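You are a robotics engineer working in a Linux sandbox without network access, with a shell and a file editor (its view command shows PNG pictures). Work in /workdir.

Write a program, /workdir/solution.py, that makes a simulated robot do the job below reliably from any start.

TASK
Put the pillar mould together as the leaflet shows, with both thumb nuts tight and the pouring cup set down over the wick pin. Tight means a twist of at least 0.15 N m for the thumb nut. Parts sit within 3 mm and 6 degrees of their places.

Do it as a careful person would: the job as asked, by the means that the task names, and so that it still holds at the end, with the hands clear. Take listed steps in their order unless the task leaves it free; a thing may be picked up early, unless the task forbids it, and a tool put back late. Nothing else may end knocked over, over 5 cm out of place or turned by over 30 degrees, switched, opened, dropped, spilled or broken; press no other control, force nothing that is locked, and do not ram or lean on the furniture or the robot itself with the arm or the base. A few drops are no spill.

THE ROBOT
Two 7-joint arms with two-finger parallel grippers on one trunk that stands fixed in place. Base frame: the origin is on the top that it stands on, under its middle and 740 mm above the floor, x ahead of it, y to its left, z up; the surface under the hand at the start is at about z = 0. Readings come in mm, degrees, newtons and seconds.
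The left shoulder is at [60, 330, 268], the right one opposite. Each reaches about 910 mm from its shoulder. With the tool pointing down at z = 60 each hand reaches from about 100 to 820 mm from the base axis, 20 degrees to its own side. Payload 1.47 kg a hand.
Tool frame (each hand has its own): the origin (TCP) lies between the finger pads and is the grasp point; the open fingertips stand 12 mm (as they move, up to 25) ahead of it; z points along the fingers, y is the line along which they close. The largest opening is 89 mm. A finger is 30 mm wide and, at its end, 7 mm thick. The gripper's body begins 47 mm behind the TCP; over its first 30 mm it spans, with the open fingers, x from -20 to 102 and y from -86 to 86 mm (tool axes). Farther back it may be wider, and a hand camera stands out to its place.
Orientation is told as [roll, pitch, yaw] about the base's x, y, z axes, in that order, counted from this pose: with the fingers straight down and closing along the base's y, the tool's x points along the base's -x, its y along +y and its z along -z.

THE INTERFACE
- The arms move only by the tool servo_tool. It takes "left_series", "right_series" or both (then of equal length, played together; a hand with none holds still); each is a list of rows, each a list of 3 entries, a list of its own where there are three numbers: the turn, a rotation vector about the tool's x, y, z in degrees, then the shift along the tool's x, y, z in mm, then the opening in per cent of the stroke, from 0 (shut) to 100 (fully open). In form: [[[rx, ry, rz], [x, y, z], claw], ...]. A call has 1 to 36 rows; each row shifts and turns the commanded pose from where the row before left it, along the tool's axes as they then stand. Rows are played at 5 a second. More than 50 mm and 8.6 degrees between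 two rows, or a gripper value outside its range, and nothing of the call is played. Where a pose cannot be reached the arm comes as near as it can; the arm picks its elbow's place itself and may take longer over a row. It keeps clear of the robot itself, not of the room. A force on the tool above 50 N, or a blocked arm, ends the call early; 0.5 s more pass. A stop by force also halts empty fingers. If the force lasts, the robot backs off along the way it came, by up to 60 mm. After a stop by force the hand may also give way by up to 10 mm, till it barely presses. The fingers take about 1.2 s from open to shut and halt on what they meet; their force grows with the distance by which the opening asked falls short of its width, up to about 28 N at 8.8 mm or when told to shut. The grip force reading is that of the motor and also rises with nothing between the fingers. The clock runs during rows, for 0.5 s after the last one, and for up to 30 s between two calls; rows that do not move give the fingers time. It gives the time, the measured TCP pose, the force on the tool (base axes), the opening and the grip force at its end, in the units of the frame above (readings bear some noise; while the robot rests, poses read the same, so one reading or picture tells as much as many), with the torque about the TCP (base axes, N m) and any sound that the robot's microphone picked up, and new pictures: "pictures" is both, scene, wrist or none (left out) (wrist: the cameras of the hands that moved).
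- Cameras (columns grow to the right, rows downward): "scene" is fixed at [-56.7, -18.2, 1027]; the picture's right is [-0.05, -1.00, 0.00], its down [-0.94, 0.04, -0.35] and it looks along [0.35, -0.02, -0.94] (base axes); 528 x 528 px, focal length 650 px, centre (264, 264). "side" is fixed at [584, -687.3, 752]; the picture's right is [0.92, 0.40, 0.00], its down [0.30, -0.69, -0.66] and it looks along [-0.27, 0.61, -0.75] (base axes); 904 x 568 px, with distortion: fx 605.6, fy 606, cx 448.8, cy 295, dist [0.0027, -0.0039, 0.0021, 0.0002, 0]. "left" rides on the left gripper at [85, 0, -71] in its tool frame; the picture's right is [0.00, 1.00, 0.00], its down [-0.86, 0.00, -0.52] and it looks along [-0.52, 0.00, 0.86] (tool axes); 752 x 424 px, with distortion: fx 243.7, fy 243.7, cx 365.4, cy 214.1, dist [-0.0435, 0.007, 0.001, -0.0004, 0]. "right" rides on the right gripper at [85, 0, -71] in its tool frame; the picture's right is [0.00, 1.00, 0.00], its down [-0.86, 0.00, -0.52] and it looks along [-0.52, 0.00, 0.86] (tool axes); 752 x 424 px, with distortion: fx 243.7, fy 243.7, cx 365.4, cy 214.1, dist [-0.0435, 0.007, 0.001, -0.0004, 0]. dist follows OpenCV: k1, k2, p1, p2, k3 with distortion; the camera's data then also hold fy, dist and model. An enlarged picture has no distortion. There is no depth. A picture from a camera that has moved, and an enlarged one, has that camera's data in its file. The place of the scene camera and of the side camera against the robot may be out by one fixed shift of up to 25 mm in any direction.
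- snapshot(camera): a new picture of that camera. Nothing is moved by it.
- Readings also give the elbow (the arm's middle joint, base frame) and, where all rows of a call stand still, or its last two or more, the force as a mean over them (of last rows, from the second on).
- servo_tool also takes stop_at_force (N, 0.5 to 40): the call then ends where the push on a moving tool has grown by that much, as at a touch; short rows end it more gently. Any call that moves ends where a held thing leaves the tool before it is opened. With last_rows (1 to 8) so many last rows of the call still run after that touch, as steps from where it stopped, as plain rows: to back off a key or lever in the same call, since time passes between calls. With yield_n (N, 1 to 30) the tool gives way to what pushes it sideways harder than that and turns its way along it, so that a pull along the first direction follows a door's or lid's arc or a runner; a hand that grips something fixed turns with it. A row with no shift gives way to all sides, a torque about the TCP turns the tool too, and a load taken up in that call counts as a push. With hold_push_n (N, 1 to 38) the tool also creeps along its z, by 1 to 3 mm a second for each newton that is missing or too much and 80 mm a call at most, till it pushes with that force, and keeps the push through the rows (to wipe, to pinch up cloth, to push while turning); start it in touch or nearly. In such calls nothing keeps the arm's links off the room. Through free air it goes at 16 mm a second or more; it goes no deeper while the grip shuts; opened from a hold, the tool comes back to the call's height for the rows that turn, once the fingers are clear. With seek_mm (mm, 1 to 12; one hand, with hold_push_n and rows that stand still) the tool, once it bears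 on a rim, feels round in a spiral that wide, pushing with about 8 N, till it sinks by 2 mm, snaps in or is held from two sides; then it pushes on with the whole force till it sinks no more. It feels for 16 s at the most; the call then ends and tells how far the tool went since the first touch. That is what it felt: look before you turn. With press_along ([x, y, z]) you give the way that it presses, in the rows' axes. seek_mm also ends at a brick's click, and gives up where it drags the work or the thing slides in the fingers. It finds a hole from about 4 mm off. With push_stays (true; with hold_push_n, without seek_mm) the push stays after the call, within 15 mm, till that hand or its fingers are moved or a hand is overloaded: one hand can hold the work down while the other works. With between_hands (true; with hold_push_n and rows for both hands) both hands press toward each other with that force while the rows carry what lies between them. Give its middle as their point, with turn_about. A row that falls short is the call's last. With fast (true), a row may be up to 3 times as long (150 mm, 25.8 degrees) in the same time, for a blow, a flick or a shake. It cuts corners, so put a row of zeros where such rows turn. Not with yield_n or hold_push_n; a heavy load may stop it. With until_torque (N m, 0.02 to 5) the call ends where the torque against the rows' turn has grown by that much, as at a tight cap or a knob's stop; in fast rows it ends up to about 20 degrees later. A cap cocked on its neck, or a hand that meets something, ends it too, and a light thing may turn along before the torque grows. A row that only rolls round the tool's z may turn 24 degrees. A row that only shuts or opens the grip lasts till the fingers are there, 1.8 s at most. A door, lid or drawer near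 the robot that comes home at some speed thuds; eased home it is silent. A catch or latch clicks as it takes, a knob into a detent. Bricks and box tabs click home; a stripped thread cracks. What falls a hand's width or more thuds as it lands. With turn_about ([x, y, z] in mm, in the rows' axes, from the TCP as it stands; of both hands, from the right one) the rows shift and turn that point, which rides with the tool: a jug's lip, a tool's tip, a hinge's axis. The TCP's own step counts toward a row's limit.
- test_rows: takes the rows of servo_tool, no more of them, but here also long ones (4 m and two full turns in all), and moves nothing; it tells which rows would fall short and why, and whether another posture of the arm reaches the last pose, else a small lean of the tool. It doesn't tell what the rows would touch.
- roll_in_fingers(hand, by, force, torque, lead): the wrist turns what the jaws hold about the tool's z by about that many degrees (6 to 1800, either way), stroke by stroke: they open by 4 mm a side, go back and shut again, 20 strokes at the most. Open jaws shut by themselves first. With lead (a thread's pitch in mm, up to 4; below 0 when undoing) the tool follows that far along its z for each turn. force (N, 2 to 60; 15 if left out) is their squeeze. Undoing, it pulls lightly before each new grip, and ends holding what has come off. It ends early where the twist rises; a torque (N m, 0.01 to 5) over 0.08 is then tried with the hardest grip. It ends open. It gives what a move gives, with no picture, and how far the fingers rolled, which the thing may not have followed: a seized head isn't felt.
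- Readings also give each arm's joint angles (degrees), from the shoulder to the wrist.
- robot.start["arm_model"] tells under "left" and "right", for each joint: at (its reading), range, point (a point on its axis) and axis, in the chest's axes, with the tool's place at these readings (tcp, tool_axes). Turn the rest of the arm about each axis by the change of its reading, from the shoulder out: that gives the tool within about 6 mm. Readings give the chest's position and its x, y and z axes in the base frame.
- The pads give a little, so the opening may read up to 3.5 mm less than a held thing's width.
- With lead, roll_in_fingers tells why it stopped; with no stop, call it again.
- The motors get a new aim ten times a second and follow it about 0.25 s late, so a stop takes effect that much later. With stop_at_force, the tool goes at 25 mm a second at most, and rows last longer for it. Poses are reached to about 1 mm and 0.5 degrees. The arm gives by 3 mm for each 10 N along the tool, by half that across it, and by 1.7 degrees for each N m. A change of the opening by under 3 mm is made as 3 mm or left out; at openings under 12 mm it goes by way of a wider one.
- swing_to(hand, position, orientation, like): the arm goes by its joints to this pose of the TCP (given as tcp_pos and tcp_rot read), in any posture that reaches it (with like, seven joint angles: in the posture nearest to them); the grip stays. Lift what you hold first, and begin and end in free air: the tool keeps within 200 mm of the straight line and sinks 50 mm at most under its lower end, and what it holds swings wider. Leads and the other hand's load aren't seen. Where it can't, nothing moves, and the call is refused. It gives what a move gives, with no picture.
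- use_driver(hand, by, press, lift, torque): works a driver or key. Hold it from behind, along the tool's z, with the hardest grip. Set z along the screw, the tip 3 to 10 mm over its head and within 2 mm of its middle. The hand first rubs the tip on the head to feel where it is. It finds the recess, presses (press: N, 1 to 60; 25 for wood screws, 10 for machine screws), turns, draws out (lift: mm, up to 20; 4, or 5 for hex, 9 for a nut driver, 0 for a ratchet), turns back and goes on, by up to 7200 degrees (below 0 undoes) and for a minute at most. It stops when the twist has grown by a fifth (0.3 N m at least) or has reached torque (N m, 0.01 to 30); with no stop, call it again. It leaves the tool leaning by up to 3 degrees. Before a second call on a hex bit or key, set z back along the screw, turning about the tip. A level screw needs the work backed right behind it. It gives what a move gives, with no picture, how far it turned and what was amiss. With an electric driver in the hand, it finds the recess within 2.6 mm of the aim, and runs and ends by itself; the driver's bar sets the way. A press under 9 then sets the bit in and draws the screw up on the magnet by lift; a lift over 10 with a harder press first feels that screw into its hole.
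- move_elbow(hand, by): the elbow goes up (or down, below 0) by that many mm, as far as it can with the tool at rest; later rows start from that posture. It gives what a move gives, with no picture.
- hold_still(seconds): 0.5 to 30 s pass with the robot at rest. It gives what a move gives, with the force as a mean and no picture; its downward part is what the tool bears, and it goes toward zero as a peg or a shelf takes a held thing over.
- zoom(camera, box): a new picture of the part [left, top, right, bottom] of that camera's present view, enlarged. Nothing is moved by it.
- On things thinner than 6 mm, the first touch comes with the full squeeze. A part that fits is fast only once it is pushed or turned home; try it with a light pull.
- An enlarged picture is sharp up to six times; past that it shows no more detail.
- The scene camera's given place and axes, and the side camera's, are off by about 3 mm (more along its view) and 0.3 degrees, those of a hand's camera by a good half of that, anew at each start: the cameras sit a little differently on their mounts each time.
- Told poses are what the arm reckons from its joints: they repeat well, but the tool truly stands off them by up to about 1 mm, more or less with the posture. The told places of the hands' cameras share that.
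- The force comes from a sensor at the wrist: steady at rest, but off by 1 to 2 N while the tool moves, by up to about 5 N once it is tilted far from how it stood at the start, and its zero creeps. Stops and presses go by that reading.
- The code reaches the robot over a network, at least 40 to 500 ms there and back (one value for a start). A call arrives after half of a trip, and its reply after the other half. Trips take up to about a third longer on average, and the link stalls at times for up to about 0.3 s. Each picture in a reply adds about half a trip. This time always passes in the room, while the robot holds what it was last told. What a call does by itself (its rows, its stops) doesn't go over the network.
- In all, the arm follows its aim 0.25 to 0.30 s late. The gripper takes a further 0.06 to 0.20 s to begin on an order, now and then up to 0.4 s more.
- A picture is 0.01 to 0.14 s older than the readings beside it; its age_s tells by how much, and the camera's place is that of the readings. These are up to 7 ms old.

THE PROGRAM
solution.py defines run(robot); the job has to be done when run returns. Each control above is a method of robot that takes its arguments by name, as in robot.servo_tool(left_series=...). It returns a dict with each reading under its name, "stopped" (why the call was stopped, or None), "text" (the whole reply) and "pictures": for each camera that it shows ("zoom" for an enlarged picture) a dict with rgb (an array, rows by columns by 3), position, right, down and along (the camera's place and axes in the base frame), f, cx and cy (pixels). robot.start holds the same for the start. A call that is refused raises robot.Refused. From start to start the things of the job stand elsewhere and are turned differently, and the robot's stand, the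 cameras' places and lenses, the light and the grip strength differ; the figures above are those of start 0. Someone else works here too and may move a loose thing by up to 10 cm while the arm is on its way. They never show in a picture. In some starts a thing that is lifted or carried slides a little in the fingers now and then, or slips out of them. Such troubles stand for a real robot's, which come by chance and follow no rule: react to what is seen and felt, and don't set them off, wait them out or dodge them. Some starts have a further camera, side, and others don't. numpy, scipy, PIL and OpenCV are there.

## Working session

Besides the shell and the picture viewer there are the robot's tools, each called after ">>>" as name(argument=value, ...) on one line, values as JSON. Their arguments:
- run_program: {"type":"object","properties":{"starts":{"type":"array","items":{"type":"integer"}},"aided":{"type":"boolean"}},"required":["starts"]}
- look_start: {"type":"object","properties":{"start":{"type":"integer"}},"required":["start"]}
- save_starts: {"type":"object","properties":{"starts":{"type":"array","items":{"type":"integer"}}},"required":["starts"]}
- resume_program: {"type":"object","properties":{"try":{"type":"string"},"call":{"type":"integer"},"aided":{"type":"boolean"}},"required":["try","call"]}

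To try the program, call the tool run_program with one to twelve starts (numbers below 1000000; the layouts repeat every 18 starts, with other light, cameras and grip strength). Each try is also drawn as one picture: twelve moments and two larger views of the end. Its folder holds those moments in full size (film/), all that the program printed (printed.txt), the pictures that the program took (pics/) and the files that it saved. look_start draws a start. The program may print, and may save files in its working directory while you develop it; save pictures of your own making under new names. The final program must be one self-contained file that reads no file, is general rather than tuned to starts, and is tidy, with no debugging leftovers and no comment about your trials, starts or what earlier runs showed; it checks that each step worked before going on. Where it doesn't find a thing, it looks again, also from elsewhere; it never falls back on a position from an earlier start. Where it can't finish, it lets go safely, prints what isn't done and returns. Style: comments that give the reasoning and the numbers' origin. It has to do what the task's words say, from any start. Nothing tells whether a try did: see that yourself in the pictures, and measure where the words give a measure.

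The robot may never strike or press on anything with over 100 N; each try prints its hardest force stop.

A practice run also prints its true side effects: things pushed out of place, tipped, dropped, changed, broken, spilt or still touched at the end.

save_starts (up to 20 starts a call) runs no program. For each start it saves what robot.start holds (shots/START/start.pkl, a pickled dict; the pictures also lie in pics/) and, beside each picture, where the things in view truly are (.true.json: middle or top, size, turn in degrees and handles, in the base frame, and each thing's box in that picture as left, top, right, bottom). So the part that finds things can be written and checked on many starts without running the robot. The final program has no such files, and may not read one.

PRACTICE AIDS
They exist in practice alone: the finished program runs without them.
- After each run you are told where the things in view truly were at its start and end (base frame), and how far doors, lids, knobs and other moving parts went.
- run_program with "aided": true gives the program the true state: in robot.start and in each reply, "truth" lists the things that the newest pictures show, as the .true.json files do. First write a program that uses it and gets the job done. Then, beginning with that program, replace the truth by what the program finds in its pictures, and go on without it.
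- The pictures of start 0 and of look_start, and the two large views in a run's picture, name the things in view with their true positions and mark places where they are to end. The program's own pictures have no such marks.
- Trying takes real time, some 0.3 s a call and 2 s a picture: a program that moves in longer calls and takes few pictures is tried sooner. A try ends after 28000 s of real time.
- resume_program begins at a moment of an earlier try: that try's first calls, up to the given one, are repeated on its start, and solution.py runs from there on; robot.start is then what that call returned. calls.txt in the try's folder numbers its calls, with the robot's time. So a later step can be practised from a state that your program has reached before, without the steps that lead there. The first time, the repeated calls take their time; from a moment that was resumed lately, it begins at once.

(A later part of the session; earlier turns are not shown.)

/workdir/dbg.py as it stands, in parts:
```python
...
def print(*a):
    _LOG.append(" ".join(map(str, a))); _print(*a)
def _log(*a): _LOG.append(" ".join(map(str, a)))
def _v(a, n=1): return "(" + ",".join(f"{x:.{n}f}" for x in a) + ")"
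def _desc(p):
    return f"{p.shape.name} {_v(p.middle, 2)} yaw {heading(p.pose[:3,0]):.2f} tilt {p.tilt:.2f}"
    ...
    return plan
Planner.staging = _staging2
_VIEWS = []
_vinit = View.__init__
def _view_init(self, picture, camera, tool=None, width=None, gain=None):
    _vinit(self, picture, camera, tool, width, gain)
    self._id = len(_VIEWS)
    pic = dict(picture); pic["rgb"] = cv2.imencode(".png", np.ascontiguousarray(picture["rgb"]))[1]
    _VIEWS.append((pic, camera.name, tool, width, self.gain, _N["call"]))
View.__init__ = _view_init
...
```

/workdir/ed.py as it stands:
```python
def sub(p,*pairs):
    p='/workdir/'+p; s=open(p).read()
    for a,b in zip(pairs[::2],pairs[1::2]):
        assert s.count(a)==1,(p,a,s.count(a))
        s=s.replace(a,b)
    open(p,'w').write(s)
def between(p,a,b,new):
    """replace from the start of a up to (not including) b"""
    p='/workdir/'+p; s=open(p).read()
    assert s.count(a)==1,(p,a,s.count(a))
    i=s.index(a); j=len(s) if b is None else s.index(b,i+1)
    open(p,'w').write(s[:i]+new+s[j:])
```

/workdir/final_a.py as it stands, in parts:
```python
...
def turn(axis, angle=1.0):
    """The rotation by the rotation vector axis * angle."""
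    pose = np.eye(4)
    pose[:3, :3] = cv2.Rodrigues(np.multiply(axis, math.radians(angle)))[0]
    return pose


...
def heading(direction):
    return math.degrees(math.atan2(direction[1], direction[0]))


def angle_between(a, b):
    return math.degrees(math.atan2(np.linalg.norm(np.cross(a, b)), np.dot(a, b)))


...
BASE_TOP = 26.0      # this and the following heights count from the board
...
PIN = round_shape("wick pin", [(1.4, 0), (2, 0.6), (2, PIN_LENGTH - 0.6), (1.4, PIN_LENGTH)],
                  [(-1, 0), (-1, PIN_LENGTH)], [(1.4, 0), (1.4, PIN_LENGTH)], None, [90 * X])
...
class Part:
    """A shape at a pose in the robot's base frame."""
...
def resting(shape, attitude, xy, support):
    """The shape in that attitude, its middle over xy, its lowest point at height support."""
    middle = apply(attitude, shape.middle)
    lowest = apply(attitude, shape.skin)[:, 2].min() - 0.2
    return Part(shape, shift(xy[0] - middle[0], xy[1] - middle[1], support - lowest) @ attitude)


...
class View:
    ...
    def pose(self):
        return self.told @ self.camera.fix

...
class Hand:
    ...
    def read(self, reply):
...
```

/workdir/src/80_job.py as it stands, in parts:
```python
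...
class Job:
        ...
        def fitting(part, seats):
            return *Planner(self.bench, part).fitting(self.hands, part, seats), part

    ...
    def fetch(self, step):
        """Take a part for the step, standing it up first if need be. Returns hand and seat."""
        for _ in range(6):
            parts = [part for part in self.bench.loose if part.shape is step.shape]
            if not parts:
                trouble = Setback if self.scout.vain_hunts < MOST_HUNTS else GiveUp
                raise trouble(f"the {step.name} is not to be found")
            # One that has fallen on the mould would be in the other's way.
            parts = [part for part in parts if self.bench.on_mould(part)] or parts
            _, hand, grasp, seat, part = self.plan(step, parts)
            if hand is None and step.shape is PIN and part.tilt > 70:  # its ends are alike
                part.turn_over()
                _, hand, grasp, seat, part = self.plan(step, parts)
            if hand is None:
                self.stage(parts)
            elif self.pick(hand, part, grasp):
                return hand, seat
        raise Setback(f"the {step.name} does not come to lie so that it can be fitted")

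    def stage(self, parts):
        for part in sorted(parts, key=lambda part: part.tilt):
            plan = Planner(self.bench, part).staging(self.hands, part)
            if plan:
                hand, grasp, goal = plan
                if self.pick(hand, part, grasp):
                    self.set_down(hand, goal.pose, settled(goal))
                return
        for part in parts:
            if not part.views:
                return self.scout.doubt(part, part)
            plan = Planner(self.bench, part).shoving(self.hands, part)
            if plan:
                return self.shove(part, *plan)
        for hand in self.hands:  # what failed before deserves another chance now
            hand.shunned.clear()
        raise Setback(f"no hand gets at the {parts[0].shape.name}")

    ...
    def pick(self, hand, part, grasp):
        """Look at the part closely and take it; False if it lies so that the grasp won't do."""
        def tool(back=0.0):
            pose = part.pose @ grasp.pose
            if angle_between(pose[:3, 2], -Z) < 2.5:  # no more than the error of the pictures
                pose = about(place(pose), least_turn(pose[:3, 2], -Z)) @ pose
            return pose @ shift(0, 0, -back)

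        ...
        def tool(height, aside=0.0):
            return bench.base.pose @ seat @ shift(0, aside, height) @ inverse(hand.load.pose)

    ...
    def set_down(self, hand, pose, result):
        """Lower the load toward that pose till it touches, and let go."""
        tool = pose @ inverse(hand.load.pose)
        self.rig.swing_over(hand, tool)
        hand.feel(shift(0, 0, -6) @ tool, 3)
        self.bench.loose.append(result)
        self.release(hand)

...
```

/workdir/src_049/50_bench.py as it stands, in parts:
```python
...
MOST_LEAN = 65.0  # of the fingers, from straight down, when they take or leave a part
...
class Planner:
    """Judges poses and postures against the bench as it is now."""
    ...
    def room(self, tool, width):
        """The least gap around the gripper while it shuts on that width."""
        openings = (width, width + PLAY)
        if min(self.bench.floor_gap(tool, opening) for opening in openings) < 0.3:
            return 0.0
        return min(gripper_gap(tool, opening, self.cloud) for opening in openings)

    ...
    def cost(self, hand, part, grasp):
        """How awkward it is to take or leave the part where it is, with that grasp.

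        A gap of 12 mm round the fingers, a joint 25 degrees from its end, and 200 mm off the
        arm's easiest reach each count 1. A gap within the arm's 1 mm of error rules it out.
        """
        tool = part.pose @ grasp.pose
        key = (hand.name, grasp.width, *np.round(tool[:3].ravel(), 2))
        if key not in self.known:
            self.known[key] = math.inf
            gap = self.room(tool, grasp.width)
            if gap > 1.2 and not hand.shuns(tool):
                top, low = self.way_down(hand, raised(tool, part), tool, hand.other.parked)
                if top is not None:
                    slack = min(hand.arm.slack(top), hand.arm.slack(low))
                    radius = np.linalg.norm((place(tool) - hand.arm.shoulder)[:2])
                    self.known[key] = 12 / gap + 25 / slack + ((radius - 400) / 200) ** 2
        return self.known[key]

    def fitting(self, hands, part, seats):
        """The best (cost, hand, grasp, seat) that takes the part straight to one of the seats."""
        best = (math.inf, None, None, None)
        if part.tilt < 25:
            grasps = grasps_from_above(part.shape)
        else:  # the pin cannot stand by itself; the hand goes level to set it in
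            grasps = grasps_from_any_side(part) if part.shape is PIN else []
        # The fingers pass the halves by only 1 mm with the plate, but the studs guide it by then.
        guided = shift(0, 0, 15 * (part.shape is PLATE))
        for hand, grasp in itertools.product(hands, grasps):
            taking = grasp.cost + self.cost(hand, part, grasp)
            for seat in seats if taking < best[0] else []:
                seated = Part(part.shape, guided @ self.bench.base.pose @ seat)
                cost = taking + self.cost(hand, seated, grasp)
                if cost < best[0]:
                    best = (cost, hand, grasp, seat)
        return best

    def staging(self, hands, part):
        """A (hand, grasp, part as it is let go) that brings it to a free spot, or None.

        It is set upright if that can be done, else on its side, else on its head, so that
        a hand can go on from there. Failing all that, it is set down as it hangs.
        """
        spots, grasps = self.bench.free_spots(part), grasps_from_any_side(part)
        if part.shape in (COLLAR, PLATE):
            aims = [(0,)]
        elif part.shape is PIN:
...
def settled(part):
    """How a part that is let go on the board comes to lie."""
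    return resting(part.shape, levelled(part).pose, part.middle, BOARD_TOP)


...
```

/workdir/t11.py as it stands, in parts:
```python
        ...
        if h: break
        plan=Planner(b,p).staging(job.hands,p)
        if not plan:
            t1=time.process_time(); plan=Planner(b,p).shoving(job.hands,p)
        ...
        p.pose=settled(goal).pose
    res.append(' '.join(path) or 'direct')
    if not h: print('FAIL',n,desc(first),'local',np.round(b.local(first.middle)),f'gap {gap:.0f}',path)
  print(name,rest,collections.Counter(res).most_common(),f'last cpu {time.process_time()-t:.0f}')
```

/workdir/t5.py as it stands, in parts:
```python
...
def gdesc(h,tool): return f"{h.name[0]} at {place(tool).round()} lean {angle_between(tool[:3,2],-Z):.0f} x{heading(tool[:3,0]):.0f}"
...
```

```bash
cd /workdir && cat src/70_scout.py | sed -n 1,22p; sed -n 39,381p src/70_scout.py
```

```text
# ----------------------------------------------------------------------------------------
# The leaflet's steps
# ----------------------------------------------------------------------------------------

class Step:
    """One part of the leaflet. seats are its equally good poses in the base's frame; entry is
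    how far above its seat it first meets the mould; push is the force that seats it."""

    def __init__(self, name, shape, seats, entry, push):
        self.name, self.shape, self.seats, self.entry, self.push = name, shape, seats, entry, push


def at_level(z, step, x=0.0):
    """Seats at z above the pocket's floor, turned in steps of so many degrees."""
    return [shift(x, 0, POCKET_FLOOR + z) @ spin for spin in around(step)]


HOLE_DEPTH = 15.0    # of the pin's hole, as felt with the pin
THREAD_LENGTH = 6.5  # a nut drops freely to this far above the plate, as counted in turns
# The pocket is 1.2 mm wider than both halves; they share that play.
HALF_SEATS = [seat @ shift(0, 0.25, 0) for seat in at_level(0, 180)]
# The collar lies on the halves' shoulders, the plate on their tops, the cup 7 deep in the plate.
class Scout:
    """Keeps the picture of the bench up to date."""

    def __init__(self, rig):
        self.rig, self.bench, self.hands = rig, rig.bench, rig.hands
        self.disproved = []  # parts as they were wrongly thought to lie
        self.patches = []    # (colour, place) of what the last survey could not make out
        self.vain_hunts = 0

    def look_out(self, lookout):
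        # A hand that has reached across to the other's side has to make way first.
        for hand in sorted(self.hands, key=lambda hand: hand.side * hand.pose[1, 3]):
            self.rig.travel(hand, hand.own(*lookout))
            if hand.claw < 100:  # shut fingers stand in the middle of the picture
                hand.set_opening(STROKE)
        return {hand: hand.look_around() for hand in self.hands}

    @staticmethod
    def likely_places(model, views, area):
        """The best few (hand, guess) for a part that is known by its edges alone."""
        guesses = [(score, hand, guess) for hand, view in views.items()
                   for score, guess in poses_by_edges(model, view, area)]
        for _, hand, guess in sorted(guesses, key=lambda item: -item[0])[:5]:
            yield hand, guess

    def find_base(self):
        """Make sure that the base is where it was, or else find it."""
        bench, model = self.bench, Part(BASE, shift(0, 0, BOARD_TOP))
        for lookout in LOOKOUTS:
            views = self.look_out(lookout)
            for hand, guess in itertools.chain(
                    [(hand, bench.base) for hand in views if bench.base],
                    self.likely_places(model, views, (160, -350, 600, 350))):
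                stack = [Part(step.shape, guess.pose @ seat) for step, seat in bench.fitted.items()]
                base, share = fit(guess, [hand.look_at(guess.corners, 20)], RESTING, 8, stack)
                if share > 0.5:
                    bench.set_base(resting(BASE, turn(Z, heading(base.pose[:3, 0])), base.middle,
                                           BOARD_TOP))
                    return
        raise GiveUp("the mould base is not to be seen")

    def calibrate(self, hand):
        """Find how the camera sits on the hand, from three sides of the base, which stays put."""
        views = self.rig.look_round(hand, self.bench.base.skin[::20], 8)
        if len(views) < 3:
            raise Setback(f"the {hand.name} hand does not get round the mould base")
        base, share = fit(self.bench.base, views, LEVEL, 8, calibrate=hand.camera)
        if share < 0.6:
            hand.camera.fix = np.eye(4)
            raise Setback("the pictures of the base do not agree")
        self.bench.set_base(base)

    def sight_base(self, hand, *on_it):
        """Measure the base from where the hand is: it may have been shifted, and the arm's
        small errors vary with its posture."""
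        bench = self.bench
        view = hand.look_at(bench.base.skin[::20], 8)
        held = [hand.load.at(view.tool)] if hand.load else []
        others = [*bench.parts(without=bench.base), *held, *on_it]
        base, share = fit(bench.base, [view], LEVEL, 3, others)
        if share < 0.8:
            base, share = max((base, share), fit(bench.base, [view], LEVEL, 12, others),
                              key=lambda result: result[1])
        if share < 0.5:
            raise Setback("the mould base is not where it was")
        bench.set_base(base)
        return view

    def look_over_mould(self):
        """Bring the nearer hand to where it sees the mould well, unless one is there."""
        middle = self.bench.base.middle
        hand = min(self.hands, key=lambda hand: math.dist(place(hand.pose), middle))
        if math.dist(place(hand.pose), (*middle[:2], 195)) > 70 or hand.pose[2, 2] > -0.95:
            return self.rig.go_across(hand, middle, hand.pose)
        return hand

    def sight_pin(self):
        """The wick pin, which may lean by 2 degrees in its hole, and two views of it."""
        bench, hand = self.bench, self.look_over_mould()
        first, first_base = self.sight_base(hand), bench.base.pose
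        views = [first, self.sight_base(self.rig.go_across(hand, bench.base.middle, hand.pose))]
        first.told = bench.base.pose @ inverse(first_base) @ first.told  # both agree on the base
        foot, others = place(bench.in_mould(STEPS[0]).pose), bench.parts(without=STEPS[0])
        pin, _ = max((fit(Part(PIN, shift(foot) @ turn(X, a) @ turn(Y, b)), views,
                          (0.1, 0.1, 0.1, 0.7, 0.7, 0.1), 2.2, others, frame=shift(foot))
                      for a, b in itertools.product((0, 0.9, -0.9, 1.8, -1.8), repeat=2)
                      if math.hypot(a, b) < 2.2),
                     key=lambda result: result[1])
        return pin, views

    def pin_is_down(self):
        """Whether the wick pin ends where it should, and not a hole's depth higher."""
        pin, views = self.sight_pin()
        others = self.bench.parts(without=STEPS[0])
        high, _ = fit(pin.moved(shift(HOLE_DEPTH * pin.axis)), views, (1,) * 6, 1.8, others)
        found = [Edges(high, view, others, 0.7, False) for view in views]
        # The bright pin has clear edges; the faint ones of the things behind it do not count.
        beyond = np.concatenate([edges.hits(high.pose, 0.7)[edges.local[:, 2] > PIN_LENGTH - 11]
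                                 for edges in found])
        return beyond.sum() < 0.5 * max(len(beyond), 20)

    def missing(self, shape):
        return (sum(step.shape is shape for step in STEPS)
                - sum(part.shape is shape for part in self.bench.parts()))

    def survey(self):
        """Find the loose parts, from one lookout after the other till none is missing."""
        known, self.bench.loose, self.patches = self.bench.loose, [], []
        for lookout in LOOKOUTS:
            views = self.look_out(lookout)
            known = [part for part in known if not self.recognise(part, views)]
            self.patches += [(part.shape.colour, part.middle) for part in known]
            self.find_stand(views)
            self.find_coloured(views)
            self.find_plate(views)
            if not any(self.missing(step.shape) for step in STEPS):
                return

    def review(self, part, views, reach):
        """A part's pose after new views, and the share of its edges that these bear out."""
        others = self.bench.parts(without=part)
        found, share = refit(part, part.views + views, reach, others)
        if part.views:
            found.views, share = part.views, fit(found, views, (0.5,) * 6, 1.8, others)[1]
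        return found, share

    def recognise(self, part, views):
        """Whether the part is seen to lie as it did; it is then noted."""
        for hand in sorted(views, key=lambda hand: math.dist(views[hand].eye, part.middle)):
            if self.missing(part.shape):
                found, share = self.review(part, [hand.look_at(part.corners, 10)], 4)
                if share > (0.6 if part.shape is PIN else 0.75):
                    self.note(found)
                    return True
        return False

    def fits_in(self, part):
        """Whether there is room for the part there, above the table and beside the known ones."""
        return self.bench.buries(part.skin).mean() < 0.3 and not any(
            other.shape is part.shape and math.dist(other.middle, part.middle) < 10
            for other in self.bench.parts())

    def note(self, part):
        """Add a part to the loose ones, unless that place is taken by a known one."""
        bench = self.bench
        if not self.missing(part.shape) or not self.fits_in(part):
            return
        if part.shape in (PIN, COLLAR, PLATE) and part.tilt > 90:  # both ways up are alike
            part.turn_over()
        part.pose = bench.bedded(part)
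        bench.loose.append(part)
        if part.shape in (COLLAR, PLATE) and not bench.fitted:  # these are laid out on two bars
            for x in (42, -42):
                bar = Part(BAR, at_height(levelled(part).pose @ shift(x, 0, 0), BOARD_TOP))
                if all(math.dist(bar.middle, prop.middle) > 10 for prop in bench.props):
                    bench.props.append(bar)

    def glimpse(self, part):
        """Note a part that one picture suggests, unless a closer look has disproved that before."""
        if any(other.shape is part.shape and math.dist(other.middle, part.middle) < 15
               for other in self.disproved):
            self.patches.append((part.shape.colour, part.middle))
        else:
            self.note(part)

    def search_area(self):
        x, y = place(self.bench.site)[:2]
        return 60, y - 480, x + 240, y + 480

    def find_stand(self, views):
        """Find the wick pin in its stand, 3 mm above the board. The stand is fixed to that."""
        def holds_pin(stand):
            return self.recognise(Part(PIN, stand.pose @ shift(0, 0, 3)), views)

        props, model = self.bench.props, Part(STAND, shift(0, 0, BOARD_TOP))
        known = [prop for prop in props if prop.shape is STAND]
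        if known:
            holds_pin(known[0])
        elif self.missing(PIN):
            for hand, guess in self.likely_places(model, views, self.search_area()):
                stand, share = fit(guess, [hand.look_at(guess.corners, 20)], LEVEL, 6)
                props.append(stand)  # it hides the pin's foot
                if share > 0.6 and holds_pin(stand):
                    return
                props.remove(stand)

    def find_coloured(self, views):
        bench = self.bench
        for shapes, z in (([HALF], 40), ([COLLAR], 20), ([NUT, CUP], 20)):
            tried = []
            while any(map(self.missing, shapes)):
                spots = [(math.dist(point, view.eye), hand, point) for hand, view in views.items()
                         for point, area in blobs(view, shapes[0].colour, z, bench.parts())
                         if area > 100 and bench.may_hold_a_part(point)
                         and all(h is not hand or math.dist(point, p) > 10 for h, p in tried)]
                if not spots:
                    break
                _, hand, point = min(spots, key=lambda spot: spot[0])
                tried.append((hand, point))
                view = hand.look_at(point, shapes[-1].radius + 25)
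                part, score = max((pose_by_colour(shape, [view], point[:2], bench.support,
                                                  bench.parts()) for shape in shapes),
                                  key=lambda result: result[1])
                if score > 0.62:
                    self.glimpse(part)
                else:
                    self.patches.append((shapes[0].colour, point))

    def find_plate(self, views):
        """The plate is as grey as the board, so it is known by its edges alone."""
        if not self.missing(PLATE):
            return
        model = Part(PLATE, shift(0, 0, BOARD_TOP + 4))  # on its bars or on the board
        for hand, guess in self.likely_places(model, views, self.search_area()):
            if self.missing(PLATE):
                part, share = fit(guess, [hand.look_at(guess.corners, 20)], (10, 10, 6, 2, 2, 10),
                                  6, self.bench.parts())
                if share > 0.6:
                    self.glimpse(part)

    def examine(self, shape, spot, radius, guesses=()):
        """Look all round a spot for a part that may lie any way at all, and then all round
        what is found there, more closely. True if that shows the part."""
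        known, points, margin = self.bench.parts(), [np.r_[spot[:2], 40]], radius
        for least_share in (0.5, 0.6):
            spot, views = np.mean(points, axis=0), []
            for hand in sorted(self.hands, key=lambda hand: -hand.side * spot[1]):
                if len(views) < 2:
                    views += self.rig.look_round(hand, points, margin)
            if len(views) < 2:
                return False
            guesses = [*guesses, *search(shape, views, self.bench, spot, radius)]
            results = [refit(guess, views, 4, known) for guess in guesses if self.fits_in(guess)]
            for part, share in sorted(results, key=lambda result: -result[1]):
                part, ends = slid_along(part, views, known) if shape is PIN else (part, True)
                if ends and share > least_share and self.bench.bears(part):
                    break
            else:
                return False
            points, margin, radius, guesses = part.corners, 25, shape.radius + 25, [part]
        part, _ = refit(part, views, 2, known)
        part.views = views
        self.note(part)
        return part in self.bench.loose

    def hunt(self, shape):
        """Search closely where a part was lost, where its colour shows, and then everywhere."""
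        bench, searched = self.bench, []
        spots = [hand.lost_at for hand in self.hands if hand.lost_at is not None]
        for hand in self.hands:
            hand.lost_at = None
        spots += [point for colour, point in self.patches if colour == shape.colour]
        spots += [apply(bench.site, (x, y, 0))
                  for y in (0, -170) for x in (0, 180, -180, 360, -360)]
        for spot in spots:
            if all(math.dist(spot[:2], other[:2]) > 50 for other in searched):
                searched.append(spot)
                if self.examine(shape, spot, 125):
                    return
        self.vain_hunts += 1
        self.disproved.clear()

    def confirm(self, part, views, reach):
        """Refine a loose part's pose from close views. If they leave doubt, the part is looked
        for anew from all round, and False returned."""
        found, share = self.review(part, views, reach)
        # A part may be taken to lie tilted, and three in four of its edges still agree.
        if share > (0.5 if part.views or part.shape is PIN else 0.72 if found.tilt < 5 else 0.82):
            part.pose = self.bench.bedded(found)
            return True
        if part.views:  # it was made out well before, so the viewpoint may be at fault
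            for hand in self.hands:
                hand.shunned.append(views[-1].tool)
        self.doubt(part, found)
        return False

    def doubt(self, part, guess):
        """Forget how a loose part was thought to lie, and find it anew from all round."""
        self.bench.loose.remove(part)
        if not self.examine(part.shape, part.middle, part.shape.radius + 50, [guess]):
            self.disproved.append(part)
            raise Setback(f"the {part.shape.name} is not where it was")

    def sight_load(self, hand):
        """Measure how the load sits in the fingers now: it may have slid or pivoted."""
        load = hand.load
        skin = load.at(hand.pose).skin[::10]
        view = hand.look_at([skin, skin - 15 * Z], 8)
        pads, held = view.tool @ shift(0, 0, 15), view.tool @ load.pose @ load.squash()
        # A long thin pin looks much the same at any depth. So it gets less leeway, and a
        # later guess has to beat an earlier one by more.
        spread, margin = (((0.3, 1, 0.3, 0.5, 0.1, 0.1), 0.15) if load.shape is PIN
                          else ((3, 1, 3, 0.5, 5, 0.5), 0.03))
        guesses = [(held, 1)] + [
            (shift(-drop * Z) @ pads @ turn(Y, angle) @ inverse(pads) @ held, 4)
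            for angle in (0, 10, -10, 22, -22) for drop in (0, 5, -5, 10, -10, 17, 24)]
        best, to_beat = None, 0.48
        for guess, reach in guesses:
            part, share = fit(Part(load.shape, guess), [view], spread, reach, self.bench.parts(),
                              frame=pads)
            if share > to_beat:
                best, to_beat = part, share + margin
            if share > 0.78:
                break
        if best:
            load.pose = inverse(view.tool) @ best.pose @ inverse(load.squash())
        elif load.shape is not PIN:  # held crosswise, the pin hides behind the fingers
            raise Setback(f"the {load.shape.name} is not in the fingers as it should be")

    def inspect(self, step, seat):
        """Check that the step's part is on that seat, and keep account of it.

        The limits leave a third of the task's 3 mm and 6 degrees to the pictures' error.
        """
        bench, hand = self.bench, self.look_over_mould()
        bench.fitted.pop(step, None)
        with contextlib.suppress(Setback):  # a part that lies askew on the mould hides the base
            self.sight_base(hand, Part(step.shape, bench.base.pose @ seat))
        guess, others = Part(step.shape, bench.base.pose @ seat), bench.parts()
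        views = [hand.look_at(guess.corners, 10)]
        for attempt in range(3):
            if attempt == 1:
                views.append(self.rig.look_across(hand, guess, hand.pose))
            if attempt == 2:
                part, share = fit(guess, views, FREE, 12, others)
            elif step.shape is PIN:
                part, share = refit(guess, views, 3, others)
            else:
                part, share = fit(guess, views, (2, 2, 2, 2, 2, 2), 3, others)
            if step.shape is NUT:  # it may sit anywhere on its thread
                top = step.seats[0][2, 3]
                seat = at_height(seat, np.clip(part.pose[2, 3] - BOARD_TOP,
                                               top - THREAD_LENGTH, top))
            nominal = Part(step.shape, bench.base.pose @ seat)
            error = rotation_vector(inverse(nominal.pose) @ part.pose)[:3 - step.shape.is_round]
            limit = 3 if step.shape is PIN else 2  # the cup will set a leaning pin upright
            if (share > 0.6 and math.dist(part.middle, nominal.middle) < limit
                    and np.linalg.norm(error) < 4):
                bench.fitted[step] = seat
                return True
        if share > 0.6:
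            self.note(part)
        return False
```

```bash
cd /workdir && sed -n 1,124p src/10_head.py; cat ed.py; grep -n "BASE_TOP\|POCKET" src/20_shapes.py; grep -n "def levelled" -A14 src/*.py
```

```text
"""Put the pillar mould together as its leaflet shows.

Order: wick pin, two mould halves, clamp collar, top plate, two thumb nuts, pouring cup.
Each part is found with the hand cameras by fitting its outline to enlarged pictures,
picked up, measured again in the fingers, lowered into place under a force guard and
looked at once more. Whatever goes amiss raises a Setback, after which the bench is looked
over anew and the step is tried again. Lengths are in mm, angles in degrees, forces in N.

From the bottom up: poses, the kit's shapes, vision, arms and hands, grasps and planning,
long moves, finding things, and the job itself.
"""
import collections
import contextlib
import functools
import itertools
import math
import re

import cv2
import numpy as np
from scipy.spatial import cKDTree
from scipy.spatial.transform import Rotation


class Setback(Exception):
    """A step went wrong in a way that a new look and a new attempt may mend."""


class OutOfReach(Setback):
    """An arm cannot take a pose that it was thought to reach."""


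class GiveUp(Exception):
    """The job cannot be finished."""


# ----------------------------------------------------------------------------------------
# Poses: 4 x 4 matrices
# ----------------------------------------------------------------------------------------

X, Y, Z = np.eye(3)


def shift(*offset):
    pose = np.eye(4)
    pose[:3, 3] = np.hstack(offset)
    return pose


def turn(axis, angle=1.0):
    """The rotation by the rotation vector axis * angle."""
    pose = np.eye(4)
    pose[:3, :3] = cv2.Rodrigues(np.multiply(axis, math.radians(angle)))[0]
    return pose


def around(step):
    return [turn(Z, angle) for angle in range(0, 360, step)]


def inverse(pose):
    return np.linalg.inv(pose)


def apply(pose, points):
    return np.asarray(points, float) @ pose[:3, :3].T + pose[:3, 3]


def place(pose):
    return pose[:3, 3].copy()


def rotation_vector(pose):
    return Rotation.from_matrix(pose[:3, :3]).as_rotvec(degrees=True)


def heading(direction):
    return math.degrees(math.atan2(direction[1], direction[0]))


def angle_between(a, b):
    return math.degrees(math.atan2(np.linalg.norm(np.cross(a, b)), np.dot(a, b)))


def unit(vectors):
    return vectors / (np.linalg.norm(vectors, axis=-1, keepdims=True) + 1e-12)


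def wrap(angle):
    return (angle + 180) % 360 - 180


def at_height(pose, z):
    return shift(0, 0, z - pose[2, 3]) @ pose


def least_turn(a, b):
    """The smallest rotation that takes direction a to direction b."""
    return turn(unit(np.cross(a, b)), angle_between(a, b))


def from_axes(position, x, y, z):
    pose = shift(position)
    pose[:3, :3] = Rotation.from_matrix(np.column_stack([x, y, z])).as_matrix()
    return pose


def alike(a, b, distance, angle):
    """Whether two poses lie within that distance and angle of each other."""
    return (math.dist(place(a), place(b)) < distance
            and np.linalg.norm(rotation_vector(inverse(a) @ b)) < angle)


def about(point, rotation):
    return shift(point) @ rotation @ shift(-np.asarray(point))


FINGERS_DOWN = np.diag([-1.0, 1.0, -1.0, 1.0])


def pointing_down(position, yaw):
    return shift(position) @ turn(Z, yaw) @ FINGERS_DOWN


def sub(p,*pairs):
    p='/workdir/'+p; s=open(p).read()
    for a,b in zip(pairs[::2],pairs[1::2]):
        assert s.count(a)==1,(p,a,s.count(a))
        s=s.replace(a,b)
    open(p,'w').write(s)
def between(p,a,b,new):
    """replace from the start of a up to (not including) b"""
    p='/workdir/'+p; s=open(p).read()
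    assert s.count(a)==1,(p,a,s.count(a))
    i=s.index(a); j=len(s) if b is None else s.index(b,i+1)
    open(p,'w').write(s[:i]+new+s[j:])
8:BASE_TOP = 26.0      # this and the following heights count from the board
9:POCKET_FLOOR = 18.0
91:        flare = np.clip(z - (BASE_TOP - 2), 0, None)
92:        pocket = (abs(x) < 28.6 + flare) & (abs(y) < 22.6 + flare) & (z > POCKET_FLOOR - 0.01)
94:        return in_slab(x, y, z, 80, 45, BASE_TOP - 0.4, 7) & ~pocket | stud
96:    edges = [rectangle(80, 45, BASE_TOP - 0.3, 7), rectangle(30.5, 24.5, BASE_TOP),
97:             rectangle(28.65, 22.65, BASE_TOP - 1.85), ring(3.6, POCKET_FLOOR)]
src/30_vision.py:269:def levelled(part):
src/30_vision.py-270-    """The part turned by the least angle that lays it squarely on a level top."""
src/30_vision.py-271-    up = part.pose[2, :3]
src/30_vision.py-272-    if part.shape.is_round and abs(up[2]) < 0.7:
src/30_vision.py-273-        square = up * (1, 1, 0)
src/30_vision.py-274-    else:
src/30_vision.py-275-        square = up * (abs(up) == abs(up).max())
src/30_vision.py-276-    return part.moved(about(part.middle, least_turn(part.pose[:3, :3] @ square, Z)))
src/30_vision.py-277-
src/30_vision.py-278-
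src/30_vision.py-279-def refit(part, views, reach, others=()):
src/30_vision.py-280-    """Fit a part that most likely rests squarely, but may lean on something."""
src/30_vision.py-281-    if part.shape is PIN and part.tilt < 10:  # it stands in a hole, and can only lean
src/30_vision.py-282-        return fit(part, views, (1.5, 1.5, 0.3, 1.2, 1.2, 0.1), min(reach, 4), others,
src/30_vision.py-283-                   frame=shift(place(part.pose)))
```

```bash
cd /workdir && cp -r src src_056 && cat > e.py <<'EOF'
from ed import *
sub('src/50_bench.py',
'''            self.known[key] = math.inf
            gap = self.room(tool, grasp.width)
''','''            self.known[key] = math.inf
            gap = self.room(tool, grasp.width) if angle_between(tool[:3, 2], -Z) < MOST_LEAN else 0
''',
'''        else:  # the pin cannot stand by itself; the hand goes level to set it in
''','''        else:  # the pin cannot stand by itself, so it is turned upright on the way
''',
'''    def staging(self, hands, part):
''','''    def propping(self, hands, pin, seats):
        """A (hand, grasp, pin as it is let go) that lays it across the base's pocket, or None.

        On the board only upright fingers get at the pin, and to set it in they would have to go
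        level among the studs. Where its end stands out over the base, it can be taken at a slant.
        """
        attitude = turn(X, pin.tilt - 90) @ turn(Z, 90 - heading(pin.axis)) @ pin.pose
        across = resting(PIN, attitude, (0, 22), BASE_TOP).pose  # 40 mm out, its middle borne
        best = (math.inf, None)
        for yaw in (0, 20, -20, 180, 160, 200):
            laid = Part(PIN, self.bench.base.pose @ turn(Z, yaw) @ across)
            cost, hand, grasp, _ = self.fitting(hands, pin, [turn(Z, yaw) @ across])
            if cost < best[0]:
                cost += self.fitting(hands, laid, seats)[0]
            if cost < best[0]:
                best = (cost, (hand, grasp, laid))
        return best[1]

    def staging(self, hands, part):
''')
sub('src/80_job.py',
'''                self.stage(parts)
''','''                self.stage(step, parts)
''',
'''    def stage(self, parts):
        for part in sorted(parts, key=lambda part: part.tilt):
            plan = Planner(self.bench, part).staging(self.hands, part)
            if plan:
                hand, grasp, goal = plan
                if self.pick(hand, part, grasp):
                    self.set_down(hand, goal.pose, settled(goal))
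                return
''','''    def stage(self, step, parts):
        """Bring one of the parts to where, and how, a hand can take it for the step."""
        for part in sorted(parts, key=lambda part: part.tilt):
            planner = Planner(self.bench, part)
            propped = part.shape is PIN and planner.propping(self.hands, part, step.seats)
            plan = propped or planner.staging(self.hands, part)
            if plan:
                hand, grasp, goal = plan
                if self.pick(hand, part, grasp):
                    self.set_down(hand, goal.pose, goal if propped else settled(goal))
                return
''')
EOF
python3 e.py && python3 - <<'EOF'
s=open('/workdir/t11.py').read()
s=s.replace('''        plan=Planner(b,p).staging(job.hands,p)
''','''        if step.shape is PIN:
            plan=Planner(b,p).propping(job.hands,p,step.seats)
            if plan:
                path.append(f"prop{round(heading(plan[2].axis),-1):.0f}"); p.pose=plan[2].pose; continue
        plan=Planner(b,p).staging(job.hands,p)
''')
s=s.replace("    res.append(' '.join(path) or 'direct')\n","    res.append(' '.join(path) or 'direct')\n    if os.environ.get('V') and h: print(n,path,f'c{c:.1f} tip {g.tip.round()}',gdesc(h,p.pose@g.pose),'->',gdesc(h,b.base.pose@seat@g.pose),f'cpu {time.process_time()-t:.0f}',flush=True)\n")
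open('/workdir/t11.py','w').write(s)
EOF
(V=1 timeout 550 python3 t11.py pin x90 14 1 > o1.txt 2>&1 &) ; V=1 NEAR=1 timeout 550 python3 t11.py pin x90 14 2 > o2.txt 2>&1; sleep 20; cat o1.txt o2.txt
```

```text
8 ['prop0'] c3.8 tip [ -0.  13. 113.] r at [397.  30.  45.] lean 30 x-180 -> r at [320.  26. 137.] lean 60 x-30 cpu 95
9 ['prop180'] c3.3 tip [  0.  13. 113.] r at [279.  30.  45.] lean 30 x-0 -> r at [370.  26. 137.] lean 60 x-30 cpu 97
FAIL 12 wick pin mid [312.98  84.39  11.  ] yaw 2.55 tilt 90.00 axis [ 0.04 -1.    0.  ] local [ -4. -50.] gap 1 ['NONE3s']
9 ['prop-180'] c3.3 tip [ -0.  13. 113.] r at [279.  30.  45.] lean 30 x0 -> r at [370.  26. 137.] lean 60 x-30 cpu 96
10 ['prop180'] c3.8 tip [  0.  13. 113.] r at [279.  30.  45.] lean 30 x-0 -> r at [370.  26. 137.] lean 60 x-30 cpu 103
10 ['prop180'] c3.8 tip [ -0.  13. 113.] r at [279.  30.  45.] lean 30 x0 -> r at [370.  26. 137.] lean 60 x-30 cpu 102
15 ['prop-180'] c3.2 tip [ -0.  13. 113.] r at [229.  80.  45.] lean 30 x0 -> r at [320.  76. 137.] lean 60 x-30 cpu 96
4 ['prop180'] c3.8 tip [  0.  13. 113.] r at [279.  80.  45.] lean 30 x-0 -> r at [355.  80. 137.] lean 60 x180 cpu 92
10 ['0/0>90', 'prop180'] c3.8 tip [  0. -13. 113.] r at [279.  30.  45.] lean 30 x0 -> r at [370.  26. 137.] lean 60 x-30 cpu 109
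9 ['prop-180'] c3.3 tip [ -0.  13. 113.] r at [279.  30.  45.] lean 30 x0 -> r at [370.  26. 137.] lean 60 x-30 cpu 97
13 ['prop-180'] c3.6 tip [ -0.  13. 113.] l at [ 279. -120.   45.] lean 30 x0 -> l at [ 355. -120.  137.] lean 60 x-180 cpu 89
```

```bash
cd /workdir && pkill -f t11.py; cat > e.py <<'EOF'
from ed import *
between('src/50_bench.py','''        best = (math.inf, None)
        for yaw in (0, 20,''','''    def staging(self''','''        for yaw in (180, 0, 160, 200, 20, -20):  # toward the robot first
            laid = Part(PIN, self.bench.base.pose @ turn(Z, yaw) @ across)
            _, hand, grasp, _ = self.fitting(hands, pin, [turn(Z, yaw) @ across])
            if hand and self.fitting(hands, laid, seats)[1]:
                return hand, grasp, laid
        return None

''')
EOF
python3 e.py && sed -n '/def propping/,/def staging/p' src/50_bench.py; ./L 56_70 "Setback|NOTED.*wick|STAGING|DROP|confirm wick" 190 | head -60
```

```text
    def propping(self, hands, pin, seats):
        """A (hand, grasp, pin as it is let go) that lays it across the base's pocket, or None.

        On the board only upright fingers get at the pin, and to set it in they would have to go
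        level among the studs. Where its end stands out over the base, it can be taken at a slant.
        """
        attitude = turn(X, pin.tilt - 90) @ turn(Z, 90 - heading(pin.axis)) @ pin.pose
        across = resting(PIN, attitude, (0, 22), BASE_TOP).pose  # 40 mm out, its middle borne
        for yaw in (180, 0, 160, 200, 20, -20):  # toward the robot first
            laid = Part(PIN, self.bench.base.pose @ turn(Z, yaw) @ across)
            _, hand, grasp, _ = self.fitting(hands, pin, [turn(Z, yaw) @ across])
            if hand and self.fitting(hands, laid, seats)[1]:
                return hand, grasp, laid
        return None

    def staging(self, hands, part):
   NOTED recognise<holds_pin wick pin (363.87,130.29,74.46) yaw 0.20 tilt 0.71 truth [([363.0, 130.0, 75.0], -90.0, 0)]
   fit16 review<confirm wick pin (363.65,130.30,74.45) yaw 0.21 tilt 0.92 share 0.88 moved (-0.6,0.2,-0.0) (0.2,0.3,-0.0)
   fit17 review<confirm wick pin (364.18,130.31,74.46) yaw 0.21 tilt 0.30 share 0.92 moved (1.3,0.0,0.0) (0.0,-0.7,0.0)
DROP wick pin at [355. 104. 296.]
Setback while trying to fit the wick pin: the wick pin has slipped out of the fingers.
   NOTED examine<hunt wick pin (340.44,95.87,10.50) yaw 98.75 tilt 90.00 truth [([340.0, 95.0, 11.0], 99.0, 90)]
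   STAGING wick pin (340.44,95.87,10.50) yaw 98.75 tilt 90.00 -> left w4 c2.0 wick pin (432.78,325.61,10.50) yaw 136.20 tilt 90.00 cpu 2
   fit82 review<confirm wick pin (340.47,95.89,10.91) yaw 98.50 tilt 90.26 share 0.69 moved (0.0,0.0,0.4) (-0.0,0.3,-0.0)
   fit83 review<confirm wick pin (340.52,95.92,10.87) yaw 98.25 tilt 90.51 share 0.67 moved (0.1,0.1,0.4) (-0.1,0.5,-0.0)
   fit84 review<confirm wick pin (340.46,95.76,10.83) yaw 98.24 tilt 90.29 share 0.81 moved (-0.0,-0.1,-0.1) (-0.0,0.0,-0.2)
   fit85 review<confirm wick pin (340.40,95.87,11.07) yaw 98.31 tilt 90.31 share 0.64 moved (-0.1,-0.0,0.6) (-0.0,0.3,-0.1)
   fit86 review<confirm wick pin (340.48,95.94,11.11) yaw 97.99 tilt 90.63 share 0.64 moved (0.0,0.0,0.6) (-0.1,0.6,-0.2)
   fit87 review<confirm wick pin (340.49,95.91,11.18) yaw 97.72 tilt 90.70 share 0.68 moved (0.1,0.0,0.1) (-0.1,0.4,-0.2)
   STAGING wick pin (432.78,325.61,10.50) yaw 136.20 tilt 90.00 -> left w4 c2.0 wick pin (433.16,55.61,10.50) yaw 43.80 tilt 90.00 cpu 1
   fit89 review<confirm wick pin (433.76,325.91,10.10) yaw 136.47 tilt 90.00 share 0.68 moved (1.0,0.3,-0.4) (0.0,-0.0,0.3)
   fit90 review<confirm wick pin (434.01,325.48,10.95) yaw 136.83 tilt 90.04 share 0.59 moved (0.2,-0.4,0.4) (0.0,-0.0,0.3)
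   fit91 review<confirm wick pin (433.99,325.47,11.03) yaw 136.90 tilt 90.14 share 0.59 moved (0.2,-0.4,0.5) (0.1,-0.1,0.3)
   STAGING wick pin (433.16,55.61,10.50) yaw 43.80 tilt 90.00 -> right w4 c2.0 wick pin (433.37,-94.39,10.50) yaw 46.20 tilt 90.00 cpu 1
   fit93 review<confirm wick pin (434.32,56.24,10.63) yaw 42.72 tilt 89.99 share 0.55 moved (1.2,0.6,0.1) (-0.0,-0.0,-1.1)
   fit94 review<confirm wick pin (434.06,55.72,10.17) yaw 43.57 tilt 89.87 share 0.50 moved (-0.3,-0.5,-0.3) (-0.1,-0.1,0.7)
   fit95 review<confirm wick pin (434.25,55.70,11.71) yaw 41.55 tilt 91.87 share 0.56 moved (-0.1,-0.5,1.2) (1.4,1.3,0.6)
Setback while trying to fit the wick pin: the wick pin is not where it was.
   NOTED examine<hunt wick pin (434.49,55.78,10.52) yaw -136.05 tilt 90.00 truth [([433.0, 55.0, 11.0], 44.0, 90)]
   STAGING wick pin (434.49,55.78,10.52) yaw -136.05 tilt 90.00 -> right w4 c2.0 wick pin (433.37,-94.39,10.52) yaw -132.85 tilt 90.00 cpu 1
   fit247 review<confirm wick pin (434.69,55.79,9.76) yaw -137.25 tilt 89.86 share 0.50 moved (0.2,0.0,-0.8) (-0.1,-0.1,-1.1)
   fit248 review<confirm wick pin (434.75,55.78,9.90) yaw -134.75 tilt 91.53 share 0.57 moved (0.3,-0.0,-0.6) (1.1,1.1,-0.3)
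   fit249 review<confirm wick pin (434.78,55.79,9.76) yaw -137.39 tilt 89.90 share 0.51 moved (0.1,0.0,-0.0) (0.0,0.0,-0.2)
   fit250 review<confirm wick pin (434.12,55.53,10.14) yaw -137.00 tilt 89.60 share 0.49 moved (-0.6,-0.3,-0.4) (-0.3,-0.3,0.5)
   fit251 review<confirm wick pin (434.08,55.39,12.58) yaw -134.29 tilt 92.15 share 0.49 moved (-0.6,-0.4,2.1) (1.6,1.5,0.5)
   fit252 review<confirm wick pin (433.89,55.68,9.73) yaw -137.46 tilt 89.08 share 0.55 moved (-0.2,0.2,-0.4) (-0.4,-0.4,0.1)
   STAGING wick pin (433.37,-94.39,10.52) yaw -132.85 tilt 90.00 -> right w4 c2.0 wick pin (433.37,-94.39,10.52) yaw -137.15 tilt 90.00 cpu 1
   fit254 review<confirm wick pin (433.12,-94.54,10.38) yaw -132.34 tilt 89.97 share 0.62 moved (-0.3,-0.1,-0.1) (0.0,0.0,0.5)
   fit255 review<confirm wick pin (433.61,-94.28,9.00) yaw -133.27 tilt 90.06 share 0.74 moved (0.5,0.3,-1.5) (-0.0,-0.0,-0.8)
   fit256 review<confirm wick pin (433.59,-94.27,8.93) yaw -133.46 tilt 90.26 share 0.72 moved (0.5,0.3,-1.6) (-0.2,-0.2,-0.8)
   STAGING wick pin (433.37,-94.39,10.52) yaw -137.15 tilt 90.00 -> right w4 c2.0 wick pin (433.37,-94.39,10.52) yaw 47.15 tilt 90.00 cpu 1
   fit258 review<confirm wick pin (432.91,-94.32,11.13) yaw -135.70 tilt 89.98 share 0.60 moved (-0.5,0.1,0.6) (-0.0,-0.0,1.5)
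   fit259 review<confirm wick pin (433.10,-93.93,9.98) yaw -137.06 tilt 89.79 share 0.66 moved (0.2,0.4,-0.5) (-0.2,-0.1,-1.2)
   fit260 review<confirm wick pin (432.99,-93.79,9.77) yaw -137.65 tilt 89.28 share 0.67 moved (0.1,0.5,-0.7) (-0.5,-0.5,-1.2)
   STAGING wick pin (433.37,-94.39,10.52) yaw 47.15 tilt 90.00 -> right w4 c2.0 wick pin (433.37,-94.39,10.52) yaw -137.15 tilt 90.00 cpu 1
   fit262 review<confirm wick pin (435.02,-93.59,8.89) yaw 46.38 tilt 90.04 share 0.52 moved (1.6,0.8,-1.6) (0.0,0.0,-0.7)
   fit263 review<confirm wick pin (433.55,-94.00,10.30) yaw 47.46 tilt 89.80 share 0.65 moved (-1.5,-0.4,-0.2) (-0.1,-0.1,0.8)
   fit264 review<confirm wick pin (434.40,-94.60,12.47) yaw 43.65 tilt 93.22 share 0.52 moved (-0.6,-1.0,2.0) (2.2,2.3,0.7)
   STAGING wick pin (433.37,-94.39,10.52) yaw -137.15 tilt 90.00 -> right w4 c2.0 wick pin (433.37,-94.39,10.52) yaw 47.15 tilt 90.00 cpu 1
   fit266 review<confirm wick pin (434.29,-94.65,10.06) yaw -136.20 tilt 90.01 share 0.70 moved (0.9,-0.3,-0.5) (0.0,0.0,0.9)
   fit267 review<confirm wick pin (433.63,-94.54,10.44) yaw -137.09 tilt 89.84 share 0.69 moved (-0.7,0.1,-0.1) (-0.1,-0.1,-0.7)
   fit268 review<confirm wick pin (433.60,-94.49,10.34) yaw -137.48 tilt 89.53 share 0.69 moved (-0.7,0.2,-0.2) (-0.3,-0.3,-0.8)
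   STAGING wick pin (433.37,-94.39,10.52) yaw 47.15 tilt 90.00 -> right w4 c2.0 wick pin (433.37,-94.39,10.52) yaw -137.15 tilt 90.00 cpu 1
   fit270 review<confirm wick pin (433.75,-93.43,10.73) yaw 46.43 tilt 90.00 share 0.53 moved (0.4,1.0,0.2) (-0.0,-0.0,-0.7)
   fit271 review<confirm wick pin (433.34,-93.95,10.04) yaw 47.66 tilt 89.72 share 0.67 moved (-0.4,-0.5,-0.5) (-0.2,-0.2,0.9)
   fit272 review<confirm wick pin (434.21,-94.62,12.34) yaw 43.72 tilt 93.26 share 0.56 moved (0.5,-1.2,1.8) (2.2,2.4,0.8)
Setback while trying to fit the wick pin: the wick pin does not come to lie so that it can be fitted.
   NOTED recognise<survey wick pin (433.45,-93.76,10.52) yaw -136.19 tilt 90.00 truth [([433.0, -95.0, 11.0], 43.0, 90)]
   STAGING wick pin (433.45,-93.76,10.52) yaw -136.19 tilt 90.00 -> right w4 c2.0 wick pin (433.37,-94.39,10.52) yaw -137.15 tilt 90.00 cpu 1
   fit290 review<confirm wick pin (433.83,-94.09,10.46) yaw -137.21 tilt 90.01 share 0.82 moved (0.4,-0.3,-0.1) (-0.0,-0.0,-1.0)
   fit291 review<confirm wick pin (433.70,-94.29,9.58) yaw -137.08 tilt 89.95 share 0.77 moved (-0.1,-0.2,-0.9) (0.0,0.0,0.1)
   fit292 review<confirm wick pin (433.66,-94.28,9.65) yaw -137.33 tilt 90.17 share 0.78 moved (-0.2,-0.2,-0.9) (-0.1,-0.1,0.1)
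   STAGING wick pin (433.37,-94.39,10.52) yaw -137.15 tilt 90.00 -> right w4 c2.0 wick pin (433.37,-94.39,10.52) yaw 47.15 tilt 90.00 cpu 1
   fit294 review<confirm wick pin (432.61,-94.41,10.73) yaw -136.70 tilt 90.02 share 0.66 moved (-0.8,-0.0,0.2) (0.0,0.0,0.4)
   fit295 review<confirm wick pin (432.72,-94.39,10.45) yaw -136.99 tilt 89.84 share 0.66 moved (0.1,0.0,-0.1) (-0.1,-0.1,-0.1)
   fit296 review<confirm wick pin (432.59,-94.23,9.99) yaw -137.85 tilt 89.09 share 0.73 moved (-0.0,0.2,-0.5) (-0.7,-0.6,-0.2)
```

```bash
cd /workdir && cat D drop.py | head -70; python3 - <<'EOF'
s=open('/workdir/dbg.py').read()
s=s.replace('''Planner.staging = _staging2
''','''Planner.staging = _staging2
_propping = Planner.propping
def _propping2(self, hands, part, seats):
    t = _time.process_time(); plan = _propping(self, hands, part, seats)
    _log(f"   PROPPING {_desc(part)} -> " + (f"{plan[0].name} tip {_v(plan[1].tip)} {_desc(plan[2])}" if plan else "none") + f" cpu {_time.process_time()-t:.0f}")
    return plan
Planner.propping = _propping2
''')
open('/workdir/dbg.py','w').write(s)
EOF
./D '{"wick pin":1}' 0.2 1
```

```text
#!/bin/bash
# D '{"top plate":1}' over_mould stop_after : build with forced drops
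cd /workdir; sed -i "s/^DROPS = .*/DROPS = $1/; s/^OVER_MOULD = .*/OVER_MOULD = ${2:-0.5}/; s/^STOP_AFTER = .*/STOP_AFTER = ${3:-99}/" drop.py; ./build.sh dbg drop


# ======== practice only: let parts fall, to exercise the recovery ========
DROPS = {"wick pin":1}
_RNG = []
def _fall(job, hand, way):
    rng = _RNG[0]
    tilt = turn(X, rng.uniform(-1, 1) * {"top plate": 40, "clamp collar": 30}.get(hand.load.shape.name, 15)) @ turn(Y, rng.uniform(-12, 12))
    goal = shift(0, 0, 12) @ hand.aim @ tilt
    if hand.pose[2, 2] > -0.9: goal = hand.aim
    try: hand.move(goal)
    except OutOfReach: pass
    poses = straight(hand.aim, shift(way) @ hand.aim, 30, 7); poses = poses + [poses[-1]] * 6
    key, rows = list(hand.series(poses).items())[0]
    for row in rows[max(0, len(rows) - 8):-4]: row[2] = min(100, (hand.load.grasp.width + 25) / 0.889)
    print(f"DROP {hand.load.shape.name} at {place(poses[-1]).round()}")
    hand.aim = poses[-1]
    hand.read(hand.robot.servo_tool(**{key: rows}))
    hand.rest(1.5)
_insert = Job.insert
def _insert2(self, hand, step, seat, lean):
    if not _RNG: _RNG.append(np.random.default_rng(int(self.robot.start["pictures"]["left"]["rgb"].sum())))
    rng = _RNG[0]; name = step.shape.name
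    if rng.random() < DROPS.get(name, 0):
        DROPS[name] = max(0, DROPS[name] - 1) if DROPS[name] >= 1 else 0
        if rng.random() < OVER_MOULD:
            self.rig.swing_over(hand, self.bench.base.pose @ seat @ inverse(hand.load.pose))
            _fall(self, hand, np.r_[rng.uniform(-25, 25, 2), 0])
        else:
            self.rig.rise(hand)
            _fall(self, hand, (self.bench.base.middle - place(hand.aim)) * (1, 1, 0) * rng.uniform(0, 0.5))
    return _insert(self, hand, step, seat, lean)
Job.insert = _insert2
OVER_MOULD = 0.3
STOP_AFTER = 1
_tasks = Job.tasks
Job.tasks = lambda self: [] if len(self.bench.fitted) >= STOP_AFTER else _tasks(self)
2756 lines
```

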